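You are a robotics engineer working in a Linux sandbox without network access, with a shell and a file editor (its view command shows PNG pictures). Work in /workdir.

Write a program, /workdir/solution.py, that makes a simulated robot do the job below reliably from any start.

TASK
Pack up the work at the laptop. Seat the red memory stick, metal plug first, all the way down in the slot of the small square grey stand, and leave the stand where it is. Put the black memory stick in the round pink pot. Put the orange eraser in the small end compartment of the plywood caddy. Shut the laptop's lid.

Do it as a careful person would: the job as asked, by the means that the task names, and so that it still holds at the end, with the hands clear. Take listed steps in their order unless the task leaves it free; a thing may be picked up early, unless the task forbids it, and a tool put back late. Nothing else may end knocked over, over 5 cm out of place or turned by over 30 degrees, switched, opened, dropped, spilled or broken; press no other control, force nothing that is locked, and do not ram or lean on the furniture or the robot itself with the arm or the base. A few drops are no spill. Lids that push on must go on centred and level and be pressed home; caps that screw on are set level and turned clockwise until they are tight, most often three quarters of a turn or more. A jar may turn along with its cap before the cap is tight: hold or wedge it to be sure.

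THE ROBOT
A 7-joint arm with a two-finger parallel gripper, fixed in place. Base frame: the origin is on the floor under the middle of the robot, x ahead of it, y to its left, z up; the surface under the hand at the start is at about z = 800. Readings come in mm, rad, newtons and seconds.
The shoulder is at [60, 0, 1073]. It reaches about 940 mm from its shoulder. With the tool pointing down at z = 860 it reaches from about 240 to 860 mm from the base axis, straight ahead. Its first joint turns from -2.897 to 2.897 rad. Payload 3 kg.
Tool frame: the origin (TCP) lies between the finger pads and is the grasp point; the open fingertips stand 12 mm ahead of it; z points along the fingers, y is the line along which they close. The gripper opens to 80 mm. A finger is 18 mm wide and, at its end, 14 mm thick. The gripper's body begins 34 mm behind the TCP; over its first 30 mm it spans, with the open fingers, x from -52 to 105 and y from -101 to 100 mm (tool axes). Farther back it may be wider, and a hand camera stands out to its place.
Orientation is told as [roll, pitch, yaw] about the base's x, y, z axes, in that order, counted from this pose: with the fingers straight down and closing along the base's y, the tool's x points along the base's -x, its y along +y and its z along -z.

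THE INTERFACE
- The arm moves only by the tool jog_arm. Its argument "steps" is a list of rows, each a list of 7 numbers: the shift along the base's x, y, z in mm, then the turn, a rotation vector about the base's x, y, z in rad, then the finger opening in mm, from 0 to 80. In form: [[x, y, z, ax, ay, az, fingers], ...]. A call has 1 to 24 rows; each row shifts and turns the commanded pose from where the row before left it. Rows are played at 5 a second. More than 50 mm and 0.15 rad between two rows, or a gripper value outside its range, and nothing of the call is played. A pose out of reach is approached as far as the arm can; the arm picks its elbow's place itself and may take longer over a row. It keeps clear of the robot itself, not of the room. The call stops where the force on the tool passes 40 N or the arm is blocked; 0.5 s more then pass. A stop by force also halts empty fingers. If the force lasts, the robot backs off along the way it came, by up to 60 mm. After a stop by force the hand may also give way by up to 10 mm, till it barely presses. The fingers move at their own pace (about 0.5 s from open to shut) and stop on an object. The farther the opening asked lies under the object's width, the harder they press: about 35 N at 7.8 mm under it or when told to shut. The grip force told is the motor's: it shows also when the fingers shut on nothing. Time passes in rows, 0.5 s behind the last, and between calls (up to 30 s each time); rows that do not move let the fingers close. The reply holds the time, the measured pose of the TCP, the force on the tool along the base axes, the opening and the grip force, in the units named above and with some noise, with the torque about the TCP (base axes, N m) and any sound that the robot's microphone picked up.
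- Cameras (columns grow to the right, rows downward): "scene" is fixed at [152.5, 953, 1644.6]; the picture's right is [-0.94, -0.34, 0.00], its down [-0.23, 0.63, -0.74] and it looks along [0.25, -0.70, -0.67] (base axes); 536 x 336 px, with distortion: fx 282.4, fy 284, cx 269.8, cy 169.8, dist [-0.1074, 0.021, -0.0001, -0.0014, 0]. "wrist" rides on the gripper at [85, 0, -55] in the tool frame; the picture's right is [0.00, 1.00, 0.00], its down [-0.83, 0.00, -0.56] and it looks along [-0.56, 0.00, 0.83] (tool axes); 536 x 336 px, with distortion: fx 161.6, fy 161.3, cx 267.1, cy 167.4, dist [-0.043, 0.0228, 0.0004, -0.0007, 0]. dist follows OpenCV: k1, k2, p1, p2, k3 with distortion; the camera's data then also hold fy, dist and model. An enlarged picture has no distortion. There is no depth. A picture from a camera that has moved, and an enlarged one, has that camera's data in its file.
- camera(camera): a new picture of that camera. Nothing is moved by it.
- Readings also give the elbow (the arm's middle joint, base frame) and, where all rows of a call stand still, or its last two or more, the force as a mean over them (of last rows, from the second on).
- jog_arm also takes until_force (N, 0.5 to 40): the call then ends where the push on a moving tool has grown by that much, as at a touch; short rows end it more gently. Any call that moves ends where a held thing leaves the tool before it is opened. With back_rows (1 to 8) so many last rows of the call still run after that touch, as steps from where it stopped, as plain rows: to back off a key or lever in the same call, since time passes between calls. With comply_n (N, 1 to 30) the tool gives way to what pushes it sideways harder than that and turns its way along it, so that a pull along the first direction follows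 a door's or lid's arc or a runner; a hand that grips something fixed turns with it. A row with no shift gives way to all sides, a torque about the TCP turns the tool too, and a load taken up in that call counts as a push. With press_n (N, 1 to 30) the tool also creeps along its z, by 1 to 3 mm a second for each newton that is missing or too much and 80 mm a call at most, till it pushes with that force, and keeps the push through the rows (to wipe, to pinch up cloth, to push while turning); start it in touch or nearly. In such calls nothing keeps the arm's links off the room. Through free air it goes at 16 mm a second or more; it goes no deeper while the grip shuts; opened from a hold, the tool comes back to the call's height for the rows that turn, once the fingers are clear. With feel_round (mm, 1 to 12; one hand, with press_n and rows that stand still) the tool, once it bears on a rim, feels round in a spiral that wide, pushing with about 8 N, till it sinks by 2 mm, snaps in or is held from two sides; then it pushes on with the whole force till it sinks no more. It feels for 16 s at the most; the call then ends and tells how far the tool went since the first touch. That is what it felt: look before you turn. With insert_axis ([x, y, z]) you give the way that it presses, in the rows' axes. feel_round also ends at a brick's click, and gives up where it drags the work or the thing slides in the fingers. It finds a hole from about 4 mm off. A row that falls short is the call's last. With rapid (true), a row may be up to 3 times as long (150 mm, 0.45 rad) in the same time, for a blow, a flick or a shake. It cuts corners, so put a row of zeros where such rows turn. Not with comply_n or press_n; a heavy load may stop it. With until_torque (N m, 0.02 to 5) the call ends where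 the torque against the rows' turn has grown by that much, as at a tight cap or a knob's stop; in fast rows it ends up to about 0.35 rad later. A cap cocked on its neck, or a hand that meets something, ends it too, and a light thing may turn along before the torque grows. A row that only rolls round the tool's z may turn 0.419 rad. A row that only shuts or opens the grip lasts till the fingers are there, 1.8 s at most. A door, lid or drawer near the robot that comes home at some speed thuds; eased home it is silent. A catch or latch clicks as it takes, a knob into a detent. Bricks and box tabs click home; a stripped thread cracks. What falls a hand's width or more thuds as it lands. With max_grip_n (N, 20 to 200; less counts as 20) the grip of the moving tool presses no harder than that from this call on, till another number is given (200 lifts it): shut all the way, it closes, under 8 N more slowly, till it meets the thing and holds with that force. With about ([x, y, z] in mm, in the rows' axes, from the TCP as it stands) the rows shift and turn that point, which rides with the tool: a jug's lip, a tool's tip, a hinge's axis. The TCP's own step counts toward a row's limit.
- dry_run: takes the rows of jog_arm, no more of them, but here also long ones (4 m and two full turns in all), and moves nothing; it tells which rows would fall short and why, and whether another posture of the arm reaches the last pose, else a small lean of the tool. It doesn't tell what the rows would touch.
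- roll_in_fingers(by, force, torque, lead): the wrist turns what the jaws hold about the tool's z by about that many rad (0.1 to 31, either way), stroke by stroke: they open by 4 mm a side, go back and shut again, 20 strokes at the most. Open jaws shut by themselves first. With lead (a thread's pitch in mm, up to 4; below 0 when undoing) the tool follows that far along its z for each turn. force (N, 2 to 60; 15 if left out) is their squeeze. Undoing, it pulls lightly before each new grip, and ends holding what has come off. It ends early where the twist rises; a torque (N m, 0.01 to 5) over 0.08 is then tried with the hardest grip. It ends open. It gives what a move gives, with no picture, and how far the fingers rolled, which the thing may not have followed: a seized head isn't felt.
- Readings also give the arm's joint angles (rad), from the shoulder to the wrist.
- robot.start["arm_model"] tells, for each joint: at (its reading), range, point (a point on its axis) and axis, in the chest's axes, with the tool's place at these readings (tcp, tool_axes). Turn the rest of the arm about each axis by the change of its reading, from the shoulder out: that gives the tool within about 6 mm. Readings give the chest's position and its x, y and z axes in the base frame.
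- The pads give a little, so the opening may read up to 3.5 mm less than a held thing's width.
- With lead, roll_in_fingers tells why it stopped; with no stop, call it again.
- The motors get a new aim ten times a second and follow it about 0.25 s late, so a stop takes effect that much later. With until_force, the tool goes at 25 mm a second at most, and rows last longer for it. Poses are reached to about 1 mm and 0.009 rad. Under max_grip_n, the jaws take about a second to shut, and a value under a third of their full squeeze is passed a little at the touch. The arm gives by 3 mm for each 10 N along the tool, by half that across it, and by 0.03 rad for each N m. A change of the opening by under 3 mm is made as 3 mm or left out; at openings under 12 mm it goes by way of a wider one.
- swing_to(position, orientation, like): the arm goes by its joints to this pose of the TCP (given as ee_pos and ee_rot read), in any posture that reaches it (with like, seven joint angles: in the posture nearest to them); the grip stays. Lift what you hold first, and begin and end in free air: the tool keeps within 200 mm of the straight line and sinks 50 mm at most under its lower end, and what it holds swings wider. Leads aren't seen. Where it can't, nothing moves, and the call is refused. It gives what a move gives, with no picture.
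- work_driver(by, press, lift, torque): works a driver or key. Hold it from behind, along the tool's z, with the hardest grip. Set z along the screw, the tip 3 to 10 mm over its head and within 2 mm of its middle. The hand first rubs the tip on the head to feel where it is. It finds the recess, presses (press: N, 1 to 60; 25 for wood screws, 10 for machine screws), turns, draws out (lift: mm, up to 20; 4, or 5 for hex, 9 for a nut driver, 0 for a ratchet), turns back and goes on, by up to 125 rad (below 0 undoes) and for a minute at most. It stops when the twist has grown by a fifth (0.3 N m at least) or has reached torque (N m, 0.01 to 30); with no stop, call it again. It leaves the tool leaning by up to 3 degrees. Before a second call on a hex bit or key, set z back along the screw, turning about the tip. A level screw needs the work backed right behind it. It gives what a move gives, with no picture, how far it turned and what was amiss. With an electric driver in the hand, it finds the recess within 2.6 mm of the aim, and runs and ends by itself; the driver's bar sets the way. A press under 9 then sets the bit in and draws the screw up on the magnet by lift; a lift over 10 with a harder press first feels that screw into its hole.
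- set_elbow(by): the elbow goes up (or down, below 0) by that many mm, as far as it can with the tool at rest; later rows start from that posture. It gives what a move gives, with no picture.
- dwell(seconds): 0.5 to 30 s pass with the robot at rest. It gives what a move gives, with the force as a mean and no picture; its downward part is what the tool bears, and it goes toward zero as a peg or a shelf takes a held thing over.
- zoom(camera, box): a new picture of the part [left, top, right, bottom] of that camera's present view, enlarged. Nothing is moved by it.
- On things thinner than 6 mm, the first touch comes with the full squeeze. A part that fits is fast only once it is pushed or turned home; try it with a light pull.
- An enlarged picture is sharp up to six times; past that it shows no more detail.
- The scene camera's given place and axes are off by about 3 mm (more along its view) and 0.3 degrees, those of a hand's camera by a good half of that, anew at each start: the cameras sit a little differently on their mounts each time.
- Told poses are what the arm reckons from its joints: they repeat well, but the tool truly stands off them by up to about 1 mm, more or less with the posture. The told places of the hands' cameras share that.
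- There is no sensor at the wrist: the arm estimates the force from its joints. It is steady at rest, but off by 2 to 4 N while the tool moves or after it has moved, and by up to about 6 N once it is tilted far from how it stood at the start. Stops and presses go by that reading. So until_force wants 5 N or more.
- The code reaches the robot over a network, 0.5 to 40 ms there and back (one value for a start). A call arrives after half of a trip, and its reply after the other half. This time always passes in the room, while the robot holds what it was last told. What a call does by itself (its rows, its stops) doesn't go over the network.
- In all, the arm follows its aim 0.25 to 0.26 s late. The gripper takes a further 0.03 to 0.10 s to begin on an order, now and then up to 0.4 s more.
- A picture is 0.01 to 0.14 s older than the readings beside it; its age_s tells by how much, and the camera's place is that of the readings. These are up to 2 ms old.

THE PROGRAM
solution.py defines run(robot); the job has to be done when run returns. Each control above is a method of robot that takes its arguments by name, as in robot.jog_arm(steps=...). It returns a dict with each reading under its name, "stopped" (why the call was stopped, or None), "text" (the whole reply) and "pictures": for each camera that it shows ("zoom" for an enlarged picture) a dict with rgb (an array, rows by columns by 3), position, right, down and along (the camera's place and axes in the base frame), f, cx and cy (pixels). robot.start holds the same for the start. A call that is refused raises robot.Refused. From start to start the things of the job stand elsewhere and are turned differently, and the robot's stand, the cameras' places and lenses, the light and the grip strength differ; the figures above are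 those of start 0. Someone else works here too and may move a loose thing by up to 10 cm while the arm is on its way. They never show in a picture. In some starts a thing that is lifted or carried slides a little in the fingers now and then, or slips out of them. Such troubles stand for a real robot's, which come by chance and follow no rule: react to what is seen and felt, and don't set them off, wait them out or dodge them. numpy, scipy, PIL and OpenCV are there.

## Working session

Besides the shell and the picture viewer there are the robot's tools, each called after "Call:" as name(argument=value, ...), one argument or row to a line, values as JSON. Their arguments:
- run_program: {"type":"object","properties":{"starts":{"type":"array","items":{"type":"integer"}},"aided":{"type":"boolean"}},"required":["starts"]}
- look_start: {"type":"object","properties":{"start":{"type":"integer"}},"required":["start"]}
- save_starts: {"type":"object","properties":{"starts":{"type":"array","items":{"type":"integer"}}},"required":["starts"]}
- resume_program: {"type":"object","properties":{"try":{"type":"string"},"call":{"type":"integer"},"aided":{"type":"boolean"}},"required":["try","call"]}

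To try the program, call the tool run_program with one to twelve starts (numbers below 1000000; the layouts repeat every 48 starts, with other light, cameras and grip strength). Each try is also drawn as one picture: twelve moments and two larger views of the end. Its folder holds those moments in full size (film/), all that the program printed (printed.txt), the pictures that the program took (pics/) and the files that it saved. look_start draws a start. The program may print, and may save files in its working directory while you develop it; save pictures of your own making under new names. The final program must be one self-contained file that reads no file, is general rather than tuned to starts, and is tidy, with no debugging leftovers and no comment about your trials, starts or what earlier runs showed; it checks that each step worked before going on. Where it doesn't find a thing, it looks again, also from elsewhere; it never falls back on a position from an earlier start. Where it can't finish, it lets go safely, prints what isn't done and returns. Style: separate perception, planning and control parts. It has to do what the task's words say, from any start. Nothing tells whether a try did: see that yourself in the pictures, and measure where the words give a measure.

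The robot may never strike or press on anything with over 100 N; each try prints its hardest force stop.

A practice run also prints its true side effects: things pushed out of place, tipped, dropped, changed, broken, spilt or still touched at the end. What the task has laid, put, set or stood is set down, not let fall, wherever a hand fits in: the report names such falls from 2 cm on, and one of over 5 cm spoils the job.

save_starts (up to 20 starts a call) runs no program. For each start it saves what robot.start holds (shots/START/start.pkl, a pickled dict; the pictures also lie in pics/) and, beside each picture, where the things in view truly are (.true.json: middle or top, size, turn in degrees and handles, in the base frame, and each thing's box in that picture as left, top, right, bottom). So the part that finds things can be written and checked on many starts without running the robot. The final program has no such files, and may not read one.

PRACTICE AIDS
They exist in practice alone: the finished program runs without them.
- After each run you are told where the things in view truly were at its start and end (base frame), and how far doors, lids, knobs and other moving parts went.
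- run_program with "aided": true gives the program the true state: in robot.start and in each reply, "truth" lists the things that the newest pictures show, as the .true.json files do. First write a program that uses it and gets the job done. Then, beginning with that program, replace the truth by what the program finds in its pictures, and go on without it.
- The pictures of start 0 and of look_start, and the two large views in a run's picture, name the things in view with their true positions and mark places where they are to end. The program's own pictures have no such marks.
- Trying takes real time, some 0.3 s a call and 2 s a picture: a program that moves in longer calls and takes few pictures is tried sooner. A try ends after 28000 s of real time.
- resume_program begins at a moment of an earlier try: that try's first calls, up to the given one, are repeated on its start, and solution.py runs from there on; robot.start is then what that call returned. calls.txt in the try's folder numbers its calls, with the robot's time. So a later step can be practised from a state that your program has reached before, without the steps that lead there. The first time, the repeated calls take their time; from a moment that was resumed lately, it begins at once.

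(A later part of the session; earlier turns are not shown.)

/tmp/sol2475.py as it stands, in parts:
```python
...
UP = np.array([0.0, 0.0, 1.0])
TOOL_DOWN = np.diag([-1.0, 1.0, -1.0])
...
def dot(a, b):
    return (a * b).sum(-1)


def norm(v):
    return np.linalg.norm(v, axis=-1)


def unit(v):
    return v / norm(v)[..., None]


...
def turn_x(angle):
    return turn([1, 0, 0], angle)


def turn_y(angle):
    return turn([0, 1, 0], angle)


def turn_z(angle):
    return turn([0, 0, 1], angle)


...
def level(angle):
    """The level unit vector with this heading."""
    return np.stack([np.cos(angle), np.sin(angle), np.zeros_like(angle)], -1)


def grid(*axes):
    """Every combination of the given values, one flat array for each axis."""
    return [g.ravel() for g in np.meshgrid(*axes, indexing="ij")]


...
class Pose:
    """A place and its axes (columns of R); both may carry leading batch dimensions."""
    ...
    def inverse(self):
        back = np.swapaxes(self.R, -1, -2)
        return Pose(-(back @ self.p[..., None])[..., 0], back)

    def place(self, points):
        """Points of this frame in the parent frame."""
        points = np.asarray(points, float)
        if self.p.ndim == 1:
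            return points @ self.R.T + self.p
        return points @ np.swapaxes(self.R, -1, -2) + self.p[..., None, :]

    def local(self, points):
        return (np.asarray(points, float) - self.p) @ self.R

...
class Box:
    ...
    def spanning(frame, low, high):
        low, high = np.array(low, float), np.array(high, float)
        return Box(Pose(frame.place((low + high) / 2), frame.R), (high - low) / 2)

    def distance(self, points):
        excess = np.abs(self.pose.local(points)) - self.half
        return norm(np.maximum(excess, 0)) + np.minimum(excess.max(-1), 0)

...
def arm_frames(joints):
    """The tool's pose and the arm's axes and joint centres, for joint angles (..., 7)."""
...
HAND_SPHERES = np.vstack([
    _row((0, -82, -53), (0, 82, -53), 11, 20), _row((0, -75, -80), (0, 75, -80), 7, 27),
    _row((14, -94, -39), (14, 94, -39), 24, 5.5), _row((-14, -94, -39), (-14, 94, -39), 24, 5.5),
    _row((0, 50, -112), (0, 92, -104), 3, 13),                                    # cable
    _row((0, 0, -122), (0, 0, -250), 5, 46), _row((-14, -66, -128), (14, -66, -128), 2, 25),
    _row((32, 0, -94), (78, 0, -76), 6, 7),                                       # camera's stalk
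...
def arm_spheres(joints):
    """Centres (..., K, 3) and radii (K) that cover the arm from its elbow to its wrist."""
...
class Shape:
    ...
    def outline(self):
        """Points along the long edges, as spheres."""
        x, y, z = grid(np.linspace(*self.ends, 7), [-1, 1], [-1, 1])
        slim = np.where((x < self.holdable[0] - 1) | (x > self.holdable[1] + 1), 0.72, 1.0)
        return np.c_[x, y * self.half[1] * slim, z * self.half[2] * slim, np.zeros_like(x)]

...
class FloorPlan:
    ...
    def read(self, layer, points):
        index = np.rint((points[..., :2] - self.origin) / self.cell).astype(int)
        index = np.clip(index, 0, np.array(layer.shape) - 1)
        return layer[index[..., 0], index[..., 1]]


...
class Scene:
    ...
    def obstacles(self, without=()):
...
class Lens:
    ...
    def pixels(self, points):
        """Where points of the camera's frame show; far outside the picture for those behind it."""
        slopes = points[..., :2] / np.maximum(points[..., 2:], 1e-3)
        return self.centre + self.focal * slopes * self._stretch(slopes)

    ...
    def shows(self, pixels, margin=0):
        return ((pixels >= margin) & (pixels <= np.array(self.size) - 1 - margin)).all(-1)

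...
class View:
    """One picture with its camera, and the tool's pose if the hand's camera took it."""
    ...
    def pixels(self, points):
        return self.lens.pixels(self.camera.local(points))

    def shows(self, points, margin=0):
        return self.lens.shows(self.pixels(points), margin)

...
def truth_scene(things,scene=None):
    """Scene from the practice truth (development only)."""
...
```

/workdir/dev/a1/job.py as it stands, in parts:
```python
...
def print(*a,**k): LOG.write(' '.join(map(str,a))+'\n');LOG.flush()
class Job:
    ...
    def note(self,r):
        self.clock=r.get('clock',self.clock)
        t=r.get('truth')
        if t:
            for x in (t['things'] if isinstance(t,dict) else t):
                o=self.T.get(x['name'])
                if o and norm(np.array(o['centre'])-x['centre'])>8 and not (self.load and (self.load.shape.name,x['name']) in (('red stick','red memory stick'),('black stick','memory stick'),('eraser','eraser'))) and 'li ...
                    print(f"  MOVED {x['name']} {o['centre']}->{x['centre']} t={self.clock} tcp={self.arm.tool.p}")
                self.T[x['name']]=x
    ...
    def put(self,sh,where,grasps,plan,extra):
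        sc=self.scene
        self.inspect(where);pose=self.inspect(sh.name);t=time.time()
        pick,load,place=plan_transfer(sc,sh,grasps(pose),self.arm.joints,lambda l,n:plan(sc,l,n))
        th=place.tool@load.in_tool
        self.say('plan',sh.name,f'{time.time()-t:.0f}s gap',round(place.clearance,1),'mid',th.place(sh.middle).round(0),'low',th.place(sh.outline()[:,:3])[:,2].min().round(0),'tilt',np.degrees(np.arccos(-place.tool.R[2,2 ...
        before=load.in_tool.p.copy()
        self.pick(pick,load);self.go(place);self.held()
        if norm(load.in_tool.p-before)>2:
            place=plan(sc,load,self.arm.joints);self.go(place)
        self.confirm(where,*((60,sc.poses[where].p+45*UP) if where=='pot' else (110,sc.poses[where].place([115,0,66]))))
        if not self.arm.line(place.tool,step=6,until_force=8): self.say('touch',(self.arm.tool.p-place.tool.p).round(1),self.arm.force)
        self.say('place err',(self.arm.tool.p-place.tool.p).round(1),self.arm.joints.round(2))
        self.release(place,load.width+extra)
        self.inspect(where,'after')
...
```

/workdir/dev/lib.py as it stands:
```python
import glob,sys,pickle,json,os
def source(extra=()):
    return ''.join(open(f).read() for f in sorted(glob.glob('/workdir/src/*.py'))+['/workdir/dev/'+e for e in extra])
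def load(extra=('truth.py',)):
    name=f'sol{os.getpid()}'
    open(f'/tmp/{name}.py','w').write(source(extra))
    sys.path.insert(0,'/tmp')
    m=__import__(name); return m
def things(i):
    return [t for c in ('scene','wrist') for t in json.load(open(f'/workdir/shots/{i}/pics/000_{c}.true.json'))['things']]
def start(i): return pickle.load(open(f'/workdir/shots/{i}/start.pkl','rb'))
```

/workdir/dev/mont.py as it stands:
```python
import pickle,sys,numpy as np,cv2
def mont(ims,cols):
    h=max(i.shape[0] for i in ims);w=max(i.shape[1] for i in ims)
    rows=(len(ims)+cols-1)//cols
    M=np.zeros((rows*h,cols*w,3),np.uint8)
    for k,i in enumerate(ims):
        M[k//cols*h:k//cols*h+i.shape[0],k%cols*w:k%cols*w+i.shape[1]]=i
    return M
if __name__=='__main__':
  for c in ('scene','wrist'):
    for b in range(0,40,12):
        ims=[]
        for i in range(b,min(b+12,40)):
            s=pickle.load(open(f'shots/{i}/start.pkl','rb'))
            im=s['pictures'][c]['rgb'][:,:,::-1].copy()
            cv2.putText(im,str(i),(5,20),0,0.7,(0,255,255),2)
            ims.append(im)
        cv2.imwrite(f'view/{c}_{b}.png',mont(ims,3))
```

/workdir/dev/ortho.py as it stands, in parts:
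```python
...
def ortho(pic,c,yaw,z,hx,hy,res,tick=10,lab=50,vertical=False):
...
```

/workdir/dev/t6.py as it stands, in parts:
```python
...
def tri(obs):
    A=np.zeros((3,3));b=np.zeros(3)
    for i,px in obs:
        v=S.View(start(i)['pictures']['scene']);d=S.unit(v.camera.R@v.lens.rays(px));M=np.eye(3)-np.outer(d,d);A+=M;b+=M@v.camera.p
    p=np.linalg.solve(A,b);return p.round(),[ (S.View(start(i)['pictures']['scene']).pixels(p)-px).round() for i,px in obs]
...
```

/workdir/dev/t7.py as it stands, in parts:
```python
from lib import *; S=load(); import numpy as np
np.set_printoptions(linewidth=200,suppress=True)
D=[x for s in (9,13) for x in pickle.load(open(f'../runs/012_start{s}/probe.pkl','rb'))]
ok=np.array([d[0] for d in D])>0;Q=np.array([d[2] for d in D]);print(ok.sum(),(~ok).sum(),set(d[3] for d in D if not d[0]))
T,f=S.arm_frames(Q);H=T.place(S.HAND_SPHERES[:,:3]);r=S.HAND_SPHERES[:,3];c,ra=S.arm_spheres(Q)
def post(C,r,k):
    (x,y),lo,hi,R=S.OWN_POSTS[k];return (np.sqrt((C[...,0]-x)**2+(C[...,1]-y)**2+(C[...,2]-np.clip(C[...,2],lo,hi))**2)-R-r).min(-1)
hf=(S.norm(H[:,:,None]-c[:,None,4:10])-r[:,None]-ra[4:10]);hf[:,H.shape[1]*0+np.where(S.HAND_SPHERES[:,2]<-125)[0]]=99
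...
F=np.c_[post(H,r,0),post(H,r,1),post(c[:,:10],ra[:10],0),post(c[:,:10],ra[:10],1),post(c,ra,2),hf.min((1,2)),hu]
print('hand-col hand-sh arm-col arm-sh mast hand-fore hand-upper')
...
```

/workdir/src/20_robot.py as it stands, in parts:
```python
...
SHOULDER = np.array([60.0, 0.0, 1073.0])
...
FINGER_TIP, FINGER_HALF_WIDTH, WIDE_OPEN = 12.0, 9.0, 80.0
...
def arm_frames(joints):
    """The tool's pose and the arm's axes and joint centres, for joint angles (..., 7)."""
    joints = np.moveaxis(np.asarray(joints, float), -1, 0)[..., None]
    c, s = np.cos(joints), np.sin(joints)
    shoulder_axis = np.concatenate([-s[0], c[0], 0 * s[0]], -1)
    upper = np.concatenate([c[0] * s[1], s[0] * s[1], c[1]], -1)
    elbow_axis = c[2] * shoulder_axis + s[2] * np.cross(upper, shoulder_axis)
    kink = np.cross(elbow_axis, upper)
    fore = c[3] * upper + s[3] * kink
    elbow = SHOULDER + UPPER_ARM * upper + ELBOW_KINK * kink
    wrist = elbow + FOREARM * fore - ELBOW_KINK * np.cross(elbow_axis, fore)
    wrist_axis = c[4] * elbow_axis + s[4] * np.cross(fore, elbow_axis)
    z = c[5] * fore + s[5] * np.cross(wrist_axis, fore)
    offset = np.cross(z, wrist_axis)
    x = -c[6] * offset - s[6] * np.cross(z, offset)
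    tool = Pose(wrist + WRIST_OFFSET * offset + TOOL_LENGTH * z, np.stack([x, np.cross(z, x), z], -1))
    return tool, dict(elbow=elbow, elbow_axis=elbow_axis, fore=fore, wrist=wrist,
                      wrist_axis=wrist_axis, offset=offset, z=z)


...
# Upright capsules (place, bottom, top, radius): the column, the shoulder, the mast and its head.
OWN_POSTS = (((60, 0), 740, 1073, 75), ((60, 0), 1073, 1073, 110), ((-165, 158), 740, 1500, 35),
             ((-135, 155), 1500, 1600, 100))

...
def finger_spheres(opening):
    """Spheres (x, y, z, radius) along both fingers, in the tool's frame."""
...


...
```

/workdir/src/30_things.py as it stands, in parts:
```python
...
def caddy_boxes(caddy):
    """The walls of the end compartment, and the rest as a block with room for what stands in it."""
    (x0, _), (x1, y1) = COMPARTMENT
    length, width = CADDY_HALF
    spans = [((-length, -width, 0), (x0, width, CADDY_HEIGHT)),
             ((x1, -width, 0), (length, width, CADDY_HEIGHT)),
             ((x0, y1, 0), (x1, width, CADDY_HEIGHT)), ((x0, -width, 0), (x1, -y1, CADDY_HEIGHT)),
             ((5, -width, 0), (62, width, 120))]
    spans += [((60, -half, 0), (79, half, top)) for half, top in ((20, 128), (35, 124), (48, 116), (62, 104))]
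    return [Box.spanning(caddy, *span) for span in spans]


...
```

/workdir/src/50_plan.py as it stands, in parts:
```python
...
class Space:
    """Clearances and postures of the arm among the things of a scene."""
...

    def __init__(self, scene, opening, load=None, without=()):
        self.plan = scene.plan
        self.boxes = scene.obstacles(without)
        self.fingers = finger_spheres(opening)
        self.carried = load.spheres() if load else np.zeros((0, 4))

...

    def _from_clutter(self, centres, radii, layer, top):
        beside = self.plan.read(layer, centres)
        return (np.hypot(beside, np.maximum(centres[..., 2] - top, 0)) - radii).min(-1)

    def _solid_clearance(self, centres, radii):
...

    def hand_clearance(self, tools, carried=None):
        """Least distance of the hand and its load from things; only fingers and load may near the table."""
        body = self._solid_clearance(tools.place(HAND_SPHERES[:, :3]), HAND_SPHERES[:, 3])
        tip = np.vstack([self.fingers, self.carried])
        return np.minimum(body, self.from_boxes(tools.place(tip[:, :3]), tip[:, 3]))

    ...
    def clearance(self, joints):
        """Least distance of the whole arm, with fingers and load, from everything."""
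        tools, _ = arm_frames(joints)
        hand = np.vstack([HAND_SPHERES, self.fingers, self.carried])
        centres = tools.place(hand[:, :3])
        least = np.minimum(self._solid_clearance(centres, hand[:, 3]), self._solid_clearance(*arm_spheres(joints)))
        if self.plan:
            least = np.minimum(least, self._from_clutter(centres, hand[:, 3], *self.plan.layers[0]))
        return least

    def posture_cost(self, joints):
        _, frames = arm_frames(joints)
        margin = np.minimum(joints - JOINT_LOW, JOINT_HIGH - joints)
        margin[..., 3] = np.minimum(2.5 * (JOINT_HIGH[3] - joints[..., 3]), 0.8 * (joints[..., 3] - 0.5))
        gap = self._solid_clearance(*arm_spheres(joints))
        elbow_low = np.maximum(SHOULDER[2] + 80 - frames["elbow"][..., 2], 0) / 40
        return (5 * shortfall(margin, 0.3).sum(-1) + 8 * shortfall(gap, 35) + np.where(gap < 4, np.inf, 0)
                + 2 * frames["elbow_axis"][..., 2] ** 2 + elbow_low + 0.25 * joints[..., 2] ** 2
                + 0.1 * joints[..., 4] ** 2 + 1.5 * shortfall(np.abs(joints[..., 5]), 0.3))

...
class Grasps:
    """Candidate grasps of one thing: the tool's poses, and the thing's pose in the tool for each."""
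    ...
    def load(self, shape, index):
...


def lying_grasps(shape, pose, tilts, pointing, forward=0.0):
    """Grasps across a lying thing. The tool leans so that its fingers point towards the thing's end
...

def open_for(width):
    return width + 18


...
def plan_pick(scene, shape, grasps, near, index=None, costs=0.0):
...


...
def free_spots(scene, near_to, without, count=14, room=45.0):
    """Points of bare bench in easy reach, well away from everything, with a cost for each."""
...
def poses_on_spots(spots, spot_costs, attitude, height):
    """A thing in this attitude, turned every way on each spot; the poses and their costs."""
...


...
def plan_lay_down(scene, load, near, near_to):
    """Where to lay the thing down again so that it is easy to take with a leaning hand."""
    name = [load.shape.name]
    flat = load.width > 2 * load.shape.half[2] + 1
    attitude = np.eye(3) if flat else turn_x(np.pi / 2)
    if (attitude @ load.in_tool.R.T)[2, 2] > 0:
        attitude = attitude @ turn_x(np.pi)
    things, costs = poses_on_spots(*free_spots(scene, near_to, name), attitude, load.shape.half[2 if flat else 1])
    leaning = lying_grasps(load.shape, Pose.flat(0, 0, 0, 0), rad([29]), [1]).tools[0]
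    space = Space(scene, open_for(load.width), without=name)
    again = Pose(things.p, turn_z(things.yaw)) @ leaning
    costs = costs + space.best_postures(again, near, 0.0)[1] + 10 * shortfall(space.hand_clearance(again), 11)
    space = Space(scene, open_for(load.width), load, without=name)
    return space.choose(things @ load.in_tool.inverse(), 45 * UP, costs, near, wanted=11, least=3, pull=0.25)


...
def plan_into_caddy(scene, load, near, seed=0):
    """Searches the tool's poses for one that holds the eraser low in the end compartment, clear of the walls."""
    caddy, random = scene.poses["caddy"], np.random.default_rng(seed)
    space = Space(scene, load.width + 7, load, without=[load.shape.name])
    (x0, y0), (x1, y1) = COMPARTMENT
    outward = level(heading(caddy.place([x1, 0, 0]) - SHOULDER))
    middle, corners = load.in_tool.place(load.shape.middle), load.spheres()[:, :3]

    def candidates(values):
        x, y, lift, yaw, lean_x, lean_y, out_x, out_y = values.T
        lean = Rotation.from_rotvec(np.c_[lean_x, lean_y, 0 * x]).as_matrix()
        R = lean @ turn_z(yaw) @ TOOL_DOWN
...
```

```bash
cd /workdir/dev && cat >> t7.py <<'E'
print('----')
Q=np.vstack([Q,[0.06,-0.46,1.43,2.96,2.46,0.17,-1.67]]);ok=np.r_[ok,False];ok2=np.r_[F[:,4]>36,True]
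T,f=S.arm_frames(Q);H=T.place(S.HAND_SPHERES[:,:3]);c,ra=S.arm_spheres(Q);ax=S.level(Q[:,0]+np.pi/2)
C=np.concatenate([H,c[:,:10]],1);R=np.r_[r,ra[:10]]
for d in (0,30,50,70,90):
    g=np.min([(S.norm(C-(S.SHOULDER+s*d*ax)[:,None])-R).min(1) for s in(1,-1)],0)
    bad=np.sort(g[~ok&ok2]);print(d,bad.round(0),'ok below', [(g[ok]<t).sum() for t in bad[[-1,-2,-3,-4,-6]]])
g=np.min([(S.norm(C-(S.SHOULDER+s*50*ax)[:,None])-R).min(1) for s in(1,-1)],0)
for k in np.argsort(g)[:45]: print(ok[k],Q[k].round(2),g[k].round())
E
python3 t7.py | sed -n '/----/,$p'
```

```text
----
0 [116. 117. 119. 121. 121. 124. 124. 124. 124. 129. 130. 132. 137. 140. 143. 146.] ok below [np.int64(28), np.int64(22), np.int64(19), np.int64(17), np.int64(12)]
30 [ 91.  92.  94.  94.  95.  95.  95.  99.  99. 101. 103. 104. 110. 112. 113. 118.] ok below [np.int64(21), np.int64(11), np.int64(11), np.int64(10), np.int64(6)]
50 [ 75.  76.  77.  77.  77.  77.  80.  83.  83.  84.  85.  85.  92.  93.  94. 100.] ok below [np.int64(12), np.int64(9), np.int64(8), np.int64(7), np.int64(0)]
70 [59. 59. 59. 60. 61. 63. 65. 66. 67. 68. 69. 70. 74. 76. 77. 82.] ok below [np.int64(9), np.int64(4), np.int64(2), np.int64(0), np.int64(0)]
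90 [42. 43. 43. 47. 48. 48. 48. 51. 52. 54. 57. 57. 58. 60. 61. 65.] ok below [np.int64(4), np.int64(1), np.int64(1), np.int64(0), np.int64(0)]
False [-1.47  0.68  1.87  2.88 -1.43  0.3   0.46] 75.0
False [-1.59  0.68  1.45  2.94 -2.69  0.38 -1.33] 76.0
False [-1.34  0.3   1.22  2.89 -1.76  0.01  0.93] 77.0
False [ 0.86 -0.97 -1.69  2.85 -1.5   0.39 -0.29] 77.0
False [-1.26  0.86  1.7   2.85 -1.63  0.4   0.18] 77.0
False [-1.38 -0.08  1.16  2.87 -1.41 -0.19  1.92] 77.0
False [-1.43  0.32  1.21  2.88 -1.8  -0.09  0.99] 80.0
False [ 0.85 -0.46 -1.48  2.83 -1.6   0.77 -1.15] 83.0
False [-1.4   0.31  1.25  2.86 -1.77  0.02  0.89] 83.0
False [ 0.06 -0.46  1.43  2.96  2.46  0.17 -1.67] 84.0
False [-1.51  0.69  1.06  2.94 -2.44 -0.33  0.94] 85.0
True [ 2.4  -1.18 -1.2   2.92 -1.12  1.26 -0.34] 85.0
False [-1.19  0.73  1.66  2.93 -2.23  0.84 -1.26] 85.0
True [-0.69  0.14  2.18  2.87 -1.5   0.65 -3.25] 86.0
True [ 1.23 -1.   -1.01  3.03 -0.87  1.09 -1.88] 87.0
True [-1.42  0.54  1.64  2.97 -2.64  0.6  -0.93] 88.0
True [ 2.5  -0.27 -0.88  2.96 -1.11  1.6  -0.23] 90.0
True [-1.11 -0.5   1.04  2.86 -1.82 -0.39  2.04] 92.0
True [-0.69  0.05  2.01  2.82 -1.69  0.25 -2.91] 92.0
False [-0.26  1.11  1.68  2.84 -1.22  1.3  -3.37] 92.0
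True [-1.97  0.51  2.04  2.82 -1.62  0.51  1.22] 93.0
False [ 0.23 -0.26  1.14  2.9  -2.42 -0.01 -2.74] 93.0
True [-0.77  0.22  2.44  2.92 -1.3   1.04 -3.59] 93.0
False [-2.02  1.08  1.62  2.84 -2.02  0.81  1.4 ] 94.0
True [-1.27  0.73  1.59  2.81 -1.84  0.08  0.61] 95.0
True [-1.66  0.65  1.67  2.8  -1.29  0.62  1.33] 98.0
True [-1.26 -0.1   1.06  2.88 -2.03 -0.38  1.68] 99.0
False [-1.41  0.59  2.01  2.84 -2.1  -0.04  0.99] 100.0
True [-2.    0.41  2.18  2.81 -1.89  0.25  1.66] 100.0
True [-2.02  0.69  2.33  3.03 -0.79  0.72  0.78] 101.0
True [-2.04  0.55  1.99  2.81 -1.36  0.71  0.84] 101.0
True [-1.42  0.24  1.69  2.87 -0.96  0.28  1.29] 101.0
True [ 1.26 -1.13 -1.13  2.88 -1.04  1.64 -3.14] 102.0
True [ 2.6  -1.05 -1.25  2.77  2.52 -0.56 -0.69] 103.0
True [-1.39  0.29  1.6   2.84 -2.63  0.21 -0.92] 105.0
True [ 1.21 -1.24 -1.81  2.82 -1.02  0.69 -1.07] 106.0
True [-1.38  0.29  1.06  2.91 -2.24 -0.36  1.31] 106.0
True [ 2.59  0.27 -1.    2.77  2.51 -0.56 -0.58] 106.0
True [ 1.63 -1.08 -1.24  2.93  2.12 -0.41 -0.16] 107.0
True [ 2.2  -0.63 -1.09  2.89 -0.97  1.55  0.18] 107.0
True [-0.7  -0.05  1.85  2.77 -1.87 -0.16 -2.57] 107.0
True [ 1.21 -0.23 -1.45  2.78 -1.19  1.07 -0.73] 108.0
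True [-1.36  0.78  1.56  2.74 -1.43  0.41  0.69] 108.0
True [-1.99  0.69  1.98  2.76 -1.63  0.6   1.59] 108.0
True [-1.9   1.08  1.65  2.74 -1.63  0.98  1.38] 109.0
```

```bash
cd /workdir && python3 - <<'E'
s=open('src/20_robot.py').read()
s=s.replace('''OWN_POSTS = (((60, 0), 740, 1073, 75), ((60, 0), 1073, 1073, 110), ((-165, 158), 740, 1500, 35),
             ((-135, 155), 1500, 1600, 100))''','''OWN_POSTS = (((60, 0), 740, 1073, 75), ((60, 0), 1073, 1073, 105), ((-165, 158), 740, 1500, 66),
             ((-135, 155), 1500, 1600, 125))''')
s+='''

def shoulder_clearance(joints, centres, radii):
    """Least distance of spheres from the shoulder's housing, which turns with the first joint."""
    axis, offset = level(joints[..., :1] + np.pi / 2), centres - SHOULDER
    along = np.clip(dot(offset, axis), -90, 90)
    return (norm(offset - along[..., None] * axis) - 64 - radii).min(-1)
'''
open('src/20_robot.py','w').write(s)

s=open('src/50_plan.py').read()
old=s[s.index('    def __init__(self, scene, opening, load=None'):s.index('    def _from_clutter')]
new='''    def __init__(self, scene, opening, load=None, without=(), horizon=55.0):
        self.plan, self.horizon = scene.plan, horizon
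        self.boxes = scene.obstacles(without)
        self.fingers = finger_spheres(opening)
        self.carried = load.spheres() if load else np.zeros((0, 4))

    def from_boxes(self, centres, radii):
        """Least distance, up to the horizon, of each set of spheres (N, K, 3) from the things."""
        least = np.full(len(centres), self.horizon)
        middle = centres.mean(0)
        sweep = norm(centres - middle).max(0) + radii + self.horizon
        for box in self.boxes:
            close = box.distance(middle) < sweep
            if close.any():
                least = np.minimum(least, (box.distance(centres[:, close]) - radii[close]).min(-1))
        return least

'''
s=s.replace(old,new)
s=s.replace('''        least = np.minimum(self._solid_clearance(centres, hand[:, 3]), self._solid_clearance(*arm_spheres(joints)))
''','''        least = np.minimum.reduce([self._solid_clearance(centres, hand[:, 3]), self._arm_clearance(joints),
                                   shoulder_clearance(joints, centres, hand[:, 3])])
''')
s=s.replace('''        gap = self._solid_clearance(*arm_spheres(joints))
''','''        gap = self._arm_clearance(joints)
''')
s=s.replace('''    def hand_clearance(self, tools, carried=None):''','''    def _arm_clearance(self, joints):
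        spheres = arm_spheres(joints)
        return np.minimum(self._solid_clearance(*spheres), shoulder_clearance(joints, *spheres))

    def hand_clearance(self, tools):''')
s=s.replace("space = Space(scene, load.width + 7, load, without=[load.shape.name])","space = Space(scene, load.width + 7, load, without=[load.shape.name], horizon=12.0)")
s=s.replace('''def open_for(width):
    return width + 18
''','''def end_to_end_grasps(shape, pose):
    """Grasps of a lying thing by its two ends, for where the hand has no room across it."""
    tilt, flip = grid(rad([0, -15, 15]), [0, np.pi])
    R = turn_z(pose.yaw + np.pi / 2 + flip) @ turn_y(tilt) @ TOOL_DOWN
    half_height = shape.half[2] if abs(pose.R[2, 2]) > 0.7 else shape.half[1]
    tips = pose.place(shape.middle) + (2 - half_height + FINGER_HALF_WIDTH * np.abs(np.sin(tilt)))[:, None] * UP
    tools = Pose(tips - FINGER_TIP * R[..., 2], R)
    return Grasps(tools, tools.inverse() @ pose, tilt, shape.ends[1] - shape.ends[0])


def open_for(width):
    return min(width + 18, WIDE_OPEN)
''')
old=s[s.index('    flat = load.width > 2'):s.index('    leaning = lying_grasps')]
new='''    flat = abs(load.in_tool.R[2, 2]) > abs(load.in_tool.R[2, 1])
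    attitude = np.eye(3) if flat else turn_x(np.pi / 2)
    if (attitude @ load.in_tool.R.T)[2, 2] > 0:
        attitude = attitude @ turn_x(np.pi)
    things, costs = poses_on_spots(*free_spots(scene, near_to, name), attitude, load.shape.half[2 if flat else 1])
'''
s=s.replace(old,new)
open('src/50_plan.py','w').write(s)
E
cd dev; cat > t8.py <<'E'
from lib import *; S=load(); import numpy as np,time
rad=np.radians
S.WALL_HOOKS=0
for i in map(int,sys.argv[1:]):
    sc=S.truth_scene(things(i));q=np.array(start(i)['joint angles']);out=f'{i:2d} ';t=time.time()
    ob=sc.obstacles;hook=S.Box.spanning(sc.poses['laptop'],(350,380,110),(385,462,192));sc.obstacles=lambda without=():ob(without)+[hook]
    sh=S.ERASER;pose=sc.poses[sh.name];C=sc.poses['caddy']
    for g,ks in ((S.lying_grasps(sh,pose,rad([25,42]),[1]),range(4)),(S.end_to_end_grasps(sh,pose),[0,2,4])):
      for k in ks:
        ld=g.load(sh,k)
        try: pk=f'{S.plan_pick(sc,sh,g,q,k).cost:2.0f}'
        except S.NoWay: pk='NO'
        try:
            pl=S.plan_into_caddy(sc,ld,q);th=pl.tool@ld.in_tool
            out+=f'|{pk} c{pl.cost:2.0f} g{pl.clearance:2.0f} l{th.place(sh.outline()[:,:3])[:,2].min()-804:2.0f} m{th.place(sh.middle)[2]-810:2.0f}'
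        except S.NoWay as e: out+=f'|{pk} NO             '
    print(out,f'{time.time()-t:.0f}s',flush=True)
E
export OMP_NUM_THREADS=1 OPENBLAS_NUM_THREADS=1; python3 t8.py 0 1 2 3 6 7 11 12 > /tmp/a & python3 t8.py 13 15 20 22 26 30 35 38 >/tmp/b; wait; cat /tmp/a /tmp/b
```

```text
 0 |NO c 8 g 8 l 2 m24| 3 c 9 g 8 l 2 m24|NO c10 g10 l 2 m27|NO c10 g 9 l 2 m27| 4 c20 g 8 l36 m43|NO c16 g 7 l29 m38| 2 NO              26s
 1 | 2 c 9 g 7 l 2 m25| 0 c10 g 7 l 2 m26|NO c10 g 8 l 2 m27| 2 c10 g 8 l 2 m27| 0 NO             | 1 NO             | 3 NO              25s
 2 |NO c16 g 6 l10 m35|NO c14 g 5 l 5 m30|NO c14 g 6 l 7 m33|NO c13 g 6 l 3 m30| 1 NO             | 0 NO             |NO NO              25s
 3 |NO c10 g 7 l 2 m26|NO c10 g 6 l 2 m25|NO c10 g 9 l 2 m28|NO c11 g 9 l 2 m28| 3 NO             | 0 NO             |NO NO              26s
 6 | 4 c 8 g 7 l 1 m23| 0 c 8 g 8 l 2 m24|NO c10 g10 l 2 m27| 2 c10 g10 l 2 m27| 0 NO             | 1 NO             | 0 NO              26s
 7 |NO c13 g 5 l 2 m27|NO c14 g 7 l 6 m32|NO c12 g 7 l 2 m28|NO c12 g 8 l 1 m29| 1 NO             | 0 NO             | 0 NO              26s
11 |NO NO             |NO NO             |NO c84 g 3 l45 m71|NO c44 g 4 l36 m60|NO NO             |NO NO             |NO NO              23s
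12 |NO c13 g 6 l 2 m27| 1 c16 g 8 l10 m36|NO c12 g 7 l 2 m28|NO c12 g 6 l 2 m28| 1 NO             | 1 NO             | 1 NO              24s
13 |NO c 9 g 7 l 1 m24|NO c 9 g 7 l 2 m25|NO c10 g 9 l 2 m27|NO c10 g 8 l 1 m27| 0 NO             | 3 NO             | 2 NO              26s
15 | 1 c16 g 4 l 9 m31| 1 c22 g 5 l20 m45|NO c12 g 6 l 2 m27| 1 c17 g 7 l12 m39|NO NO             |NO NO             |NO NO              26s
20 | 2 c18 g 3 l12 m32| 1 c23 g 5 l20 m46|NO c16 g 5 l11 m35| 1 c16 g 6 l10 m37| 0 NO             | 1 NO             | 0 NO              23s
22 |NO c 9 g 7 l 2 m24|NO c 9 g 7 l 2 m25|NO c10 g 9 l 2 m27|NO c10 g 8 l 2 m27|NO NO             | 4 NO             |NO NO              26s
26 |NO c 8 g 7 l 2 m23|NO c 9 g 8 l 2 m24|NO c10 g11 l 2 m27|NO c10 g10 l 2 m27|NO c18 g 7 l32 m40|NO NO             |NO NO              26s
30 |NO c14 g 5 l 3 m28|NO c14 g 6 l 4 m30|NO c13 g 6 l 2 m28|NO c13 g 6 l 2 m28|NO NO             | 0 NO             |NO NO              24s
35 | 1 c 8 g 8 l 2 m24| 0 c 9 g 9 l 2 m25|NO c10 g10 l 2 m27| 2 c10 g 9 l 2 m27| 0 NO             | 0 c16 g 9 l30 m38|NO c16 g 7 l27 m36 27s
38 | 6 c11 g 7 l 2 m27| 5 c12 g 7 l 2 m27|NO c12 g 8 l 1 m28|NO c12 g 9 l 2 m28| 2 NO             | 9 NO             |NO NO              25s
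```

```bash
cd /workdir/dev && cat > t9.py <<'E'
from lib import *; S=load(); import numpy as np,glob,cv2
from ortho import ortho
from mont import mont
ims=[]
for f in sorted(glob.glob('../runs/010*/v*look_caddy.pkl'))[::3]:
    d=pickle.load(open(f,'rb'));T=d['truth'];C=S.truth_scene(list(T.values())).poses['caddy']
    print(f,[(n,C.local(t['centre']).round(),t.get('size'),t.get('tilt'),t.get('foot_top_z')) for n,t in T.items() if 'lead' in n or 'plier' in n or 'tape' in n])
    ims.append(d['pic']['rgb'][:,:,::-1]);ims.append(cv2.resize(ortho(d['pic'],C.p,np.degrees(C.yaw),866,180,111,.5),(536,332)))
for f in ['../runs/004_start4/C_scene.pkl','../runs/004_start4/C_zoom.pkl']: ims.append(pickle.load(open(f,'rb'))[0]['rgb'][:,:,::-1])
cv2.imwrite('../view/a.png',cv2.resize(mont(ims,2),None,fx=1.4,fy=1.4,interpolation=cv2.INTER_CUBIC))
E
python3 t9.py
```

```text
../runs/010_start1/v014_look_caddy.pkl [('pliers handle', array([ 18., -57.,  76.]), None, None, None), ('small pliers', array([ 41., -57.,  60.]), [33.0, 12.0, 113.0], 0, [804.0, 917.0]), ('short coiled lead', array([-88.,  -0.,  11.]), [80.0, 80.0, 15.0], 0, [804.0, 819.0]), ('coiled usb lead', array([70.,  1., 66.]), [123.0, 123.0, 15.0], 90, [804.0, 927.0]), ('roll of black tape', array([-34.,  55., 161.]), [78.0, 78.0, 19.0], 90, [922.0, 1000.0])]
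../runs/010_start2/v011_look_caddy.pkl [('coiled usb lead', array([69.,  0., 66.]), [123.0, 123.0, 15.0], 90, [804.0, 927.0]), ('roll of black tape', array([140., -57., 161.]), [78.0, 78.0, 19.0], 90, [922.0, 1000.0]), ('small pliers', array([ 41., -56.,  60.]), [33.0, 12.0, 113.0], 0, [804.0, 917.0]), ('pliers handle', array([ 18., -56.,  76.]), None, None, None), ('short coiled lead', array([-88.,  -1.,  11.]), [80.0, 80.0, 15.0], 0, [804.0, 819.0])]
```

View /workdir/view/a.png

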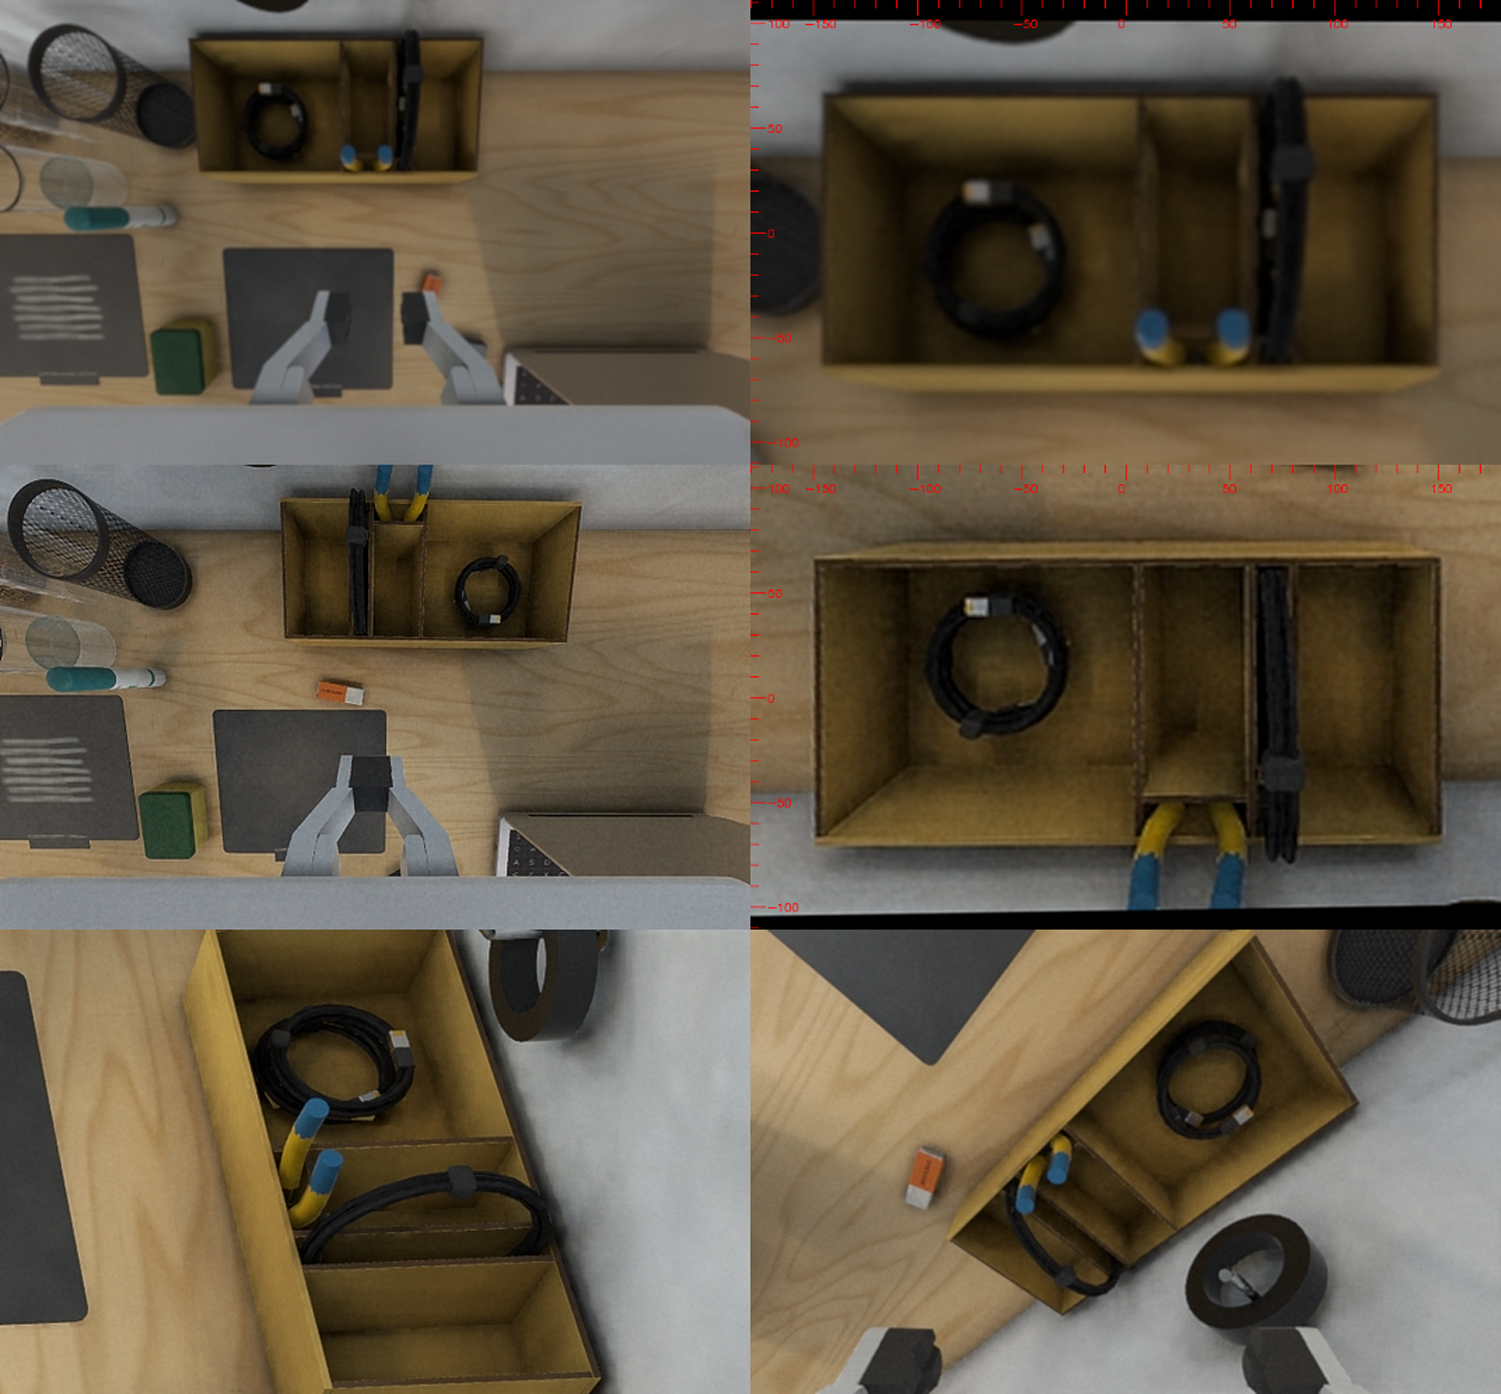

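```bash
cd /workdir && python3 - <<'E'
s=open('src/30_things.py').read()
s=s.replace("((5, -width, 0), (62, width, 120))]","((7, -width, 0), (61, -47, 120))]")
s=s.replace('''"""The walls of the end compartment, and the rest as a block with room for what stands in it."""''','''"""The walls of the end compartment, the rest as a block, and the pliers and the coil that stand in it."""''')
open('src/30_things.py','w').write(s)
E
cd dev; sed -i 's/rad(\[25,42\]),\[1\]),range(4)),(S.end_to_end_grasps(sh,pose),\[0,2,4\]))/rad([12,25,42,55]),[1]),range(8)),)/' t8.py
export OMP_NUM_THREADS=1 OPENBLAS_NUM_THREADS=1; python3 t8.py 11 2 15 > /tmp/a & python3 t8.py  20 30 12 >/tmp/b; wait; cat /tmp/a /tmp/b
```

```text
11 |NO NO             |NO c24 g 5 l25 m46|NO NO             |NO c24 g 4 l21 m45|NO NO             |NO c22 g 4 l17 m44|NO NO             |NO c60 g 8 l45 m72 29s
 2 |NO c16 g 7 l11 m36|NO c15 g 6 l 7 m32|NO c16 g 6 l10 m36|NO c15 g 5 l 6 m32|NO c14 g 6 l 6 m32|NO c13 g 6 l 4 m30|NO c14 g 6 l 6 m32|NO c14 g 6 l 5 m32 28s
15 | 0 c24 g 5 l19 m45| 1 NO             | 1 c17 g 4 l 8 m34| 1 c17 g 3 l 9 m30|NO c12 g 7 l 1 m27| 1 c12 g 5 l 2 m26|NO c11 g 8 l 2 m27|NO c11 g 8 l 2 m26 27s
20 | 0 c20 g 7 l16 m43| 1 c22 g 5 l17 m43| 2 c23 g 7 l21 m47| 1 c18 g 5 l16 m37|NO c 9 g 6 l 2 m24| 1 c11 g 6 l 3 m27|NO c11 g 7 l 2 m27|NO c11 g 7 l 2 m27 27s
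30 |NO c15 g 6 l 8 m33|NO c15 g 6 l 7 m33|NO c14 g 5 l 3 m28|NO c14 g 6 l 4 m30|NO c13 g 6 l 2 m28|NO c12 g 7 l 2 m28|NO c12 g 7 l 2 m29|NO c13 g 6 l 6 m29 29s
12 |NO c15 g 5 l 5 m30| 2 c16 g 5 l 9 m34|NO c13 g 5 l 2 m26| 1 c13 g 5 l 2 m28|NO c12 g 7 l 2 m28|NO c11 g 6 l 2 m26|NO c12 g 8 l 2 m28|NO c11 g 8 l 2 m26 26s
```

```bash
cd /workdir/dev && cat > c1.py <<'E'
from lib import *; S=load(); import numpy as np,cv2
W=900;im=np.full((W,2*W,3),255,np.uint8)
def feat(rgb):
    l=np.log(rgb.astype(np.float32)+6);return np.stack([l[...,0]-l[...,1],l[...,2]-l[...,1],l.mean(-1)],-1)
cols=dict(wood=(120,180,220),red=(0,0,255),black=(0,0,0),orange=(0,140,255),white=(200,200,200),stand=(255,0,0),pot=(255,0,255),caddy=(0,130,130),sheet=(80,130,0),lap=(255,255,0),wall=(0,255,0))
for i in range(40):
  sc=S.truth_scene(things(i));P=sc.poses;L=P['laptop']
  for cam in ('scene','wrist'):
    v=S.View(start(i)['pictures'][cam]);F=feat(v.rgb)
    def at(p):
        p=np.atleast_2d(p);px=v.pixels(p);ok=v.lens.shows(px,2)
        if cam=='wrist': ok&=px[:,1]<205
        px=np.rint(px[ok]).astype(int);return F[px[:,1],px[:,0]]
    u,w=S.grid(np.linspace(-320,360,18),np.linspace(-400,900,30));pts=L.place(np.c_[u,w,-12+0*u]);f=at(pts)
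    warm=f[:,0]-f[:,1];ref=np.median(f[warm>np.percentile(warm,45)],0)
    u,w=S.grid(np.linspace(-320,-240,3),np.linspace(-400,150,7));u=np.r_[u,[300]*5,[150]*5];w=np.r_[w,np.linspace(-300,0,5),np.linspace(-300,0,5)]
    D=dict(wood=at(L.place(np.c_[u,w,-12+0*u])),red=at(P['red stick'].p+[0,0,3]),black=at(P['black stick'].p+[0,0,3]),orange=at(P['eraser'].p+[0,0,5]),white=at(P['eraser'].place([30,0,5])),
      stand=at(P['stand'].place([[14,0,0],[-14,0,0]])),pot=at(P['pot'].p+25*S.UP+26*S.unit((v.camera.p-P['pot'].p)*[1,1,0])),caddy=at(P['caddy'].place([[-30,50,50],[-130,0,40],[115,0,50],[-100,68,30],[-100,-68,30]])),
      sheet=at(L.place([[36,442,-11]])),lap=at(L.place([[-180,110,-2],[-180,-110,-2]])),wall=at(L.place([[385,200,200],[385,520,150]])))
    for k,f in D.items():
        for x in f-ref:
            cv2.circle(im,(int(300+x[0]*380),int(520-x[1]*380)),2,cols[k],-1 if cam=='wrist' else 1)
            cv2.circle(im,(int(W+450+x[1]*380),int(250-x[2]*250)),2,cols[k],-1 if cam=='wrist' else 1)
    if i%4==0: print(i,cam,ref.round(2))
for t in np.arange(-2.5,2,.5):
    cv2.putText(im,str(t),(int(300+t*380),W-5),0,.5,(0,0,0));cv2.putText(im,str(t),(0,int(520-t*380)),0,.5,(0,0,0));cv2.putText(im,str(t),(int(W+450+t*380),W-25),0,.5,(0,0,0));cv2.putText(im,str(t),(W+20,int(250-t*250)),0,.5,(0,0,0))
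for n,(k,c) in enumerate(cols.items()): cv2.putText(im,k,(700,20+20*n),0,.6,c,2)
cv2.imwrite('../view/a.png',im)
E
python3 c1.py | tr '\n' ' '
```

```text
0 scene [ 0.17 -0.31  4.9 ] 0 wrist [ 0.12 -0.28  5.1 ] 4 scene [ 0.15 -0.3   4.98] 4 wrist [ 0.16 -0.3   4.97] 8 scene [ 0.17 -0.39  4.89] 8 wrist [ 0.17 -0.35  4.97] 12 scene [ 0.19 -0.32  4.94] 12 wrist [ 0.18 -0.3   4.96] 16 scene [ 0.15 -0.32  4.78] 16 wrist [ 0.17 -0.31  4.76] 20 scene [ 0.18 -0.36  4.71] 20 wrist [ 0.17 -0.38  4.83] 24 scene [ 0.15 -0.32  4.93] 24 wrist [ 0.17 -0.31  4.98] 28 scene [ 0.11 -0.29  5.16] 28 wrist [ 0.11 -0.29  5.15] 32 scene [ 0.16 -0.28  5.1 ] 32 wrist [ 0.18 -0.3   5.03] 36 scene [ 0.14 -0.28  4.86] 36 wrist [ 0.11 -0.24  5.02] 
```

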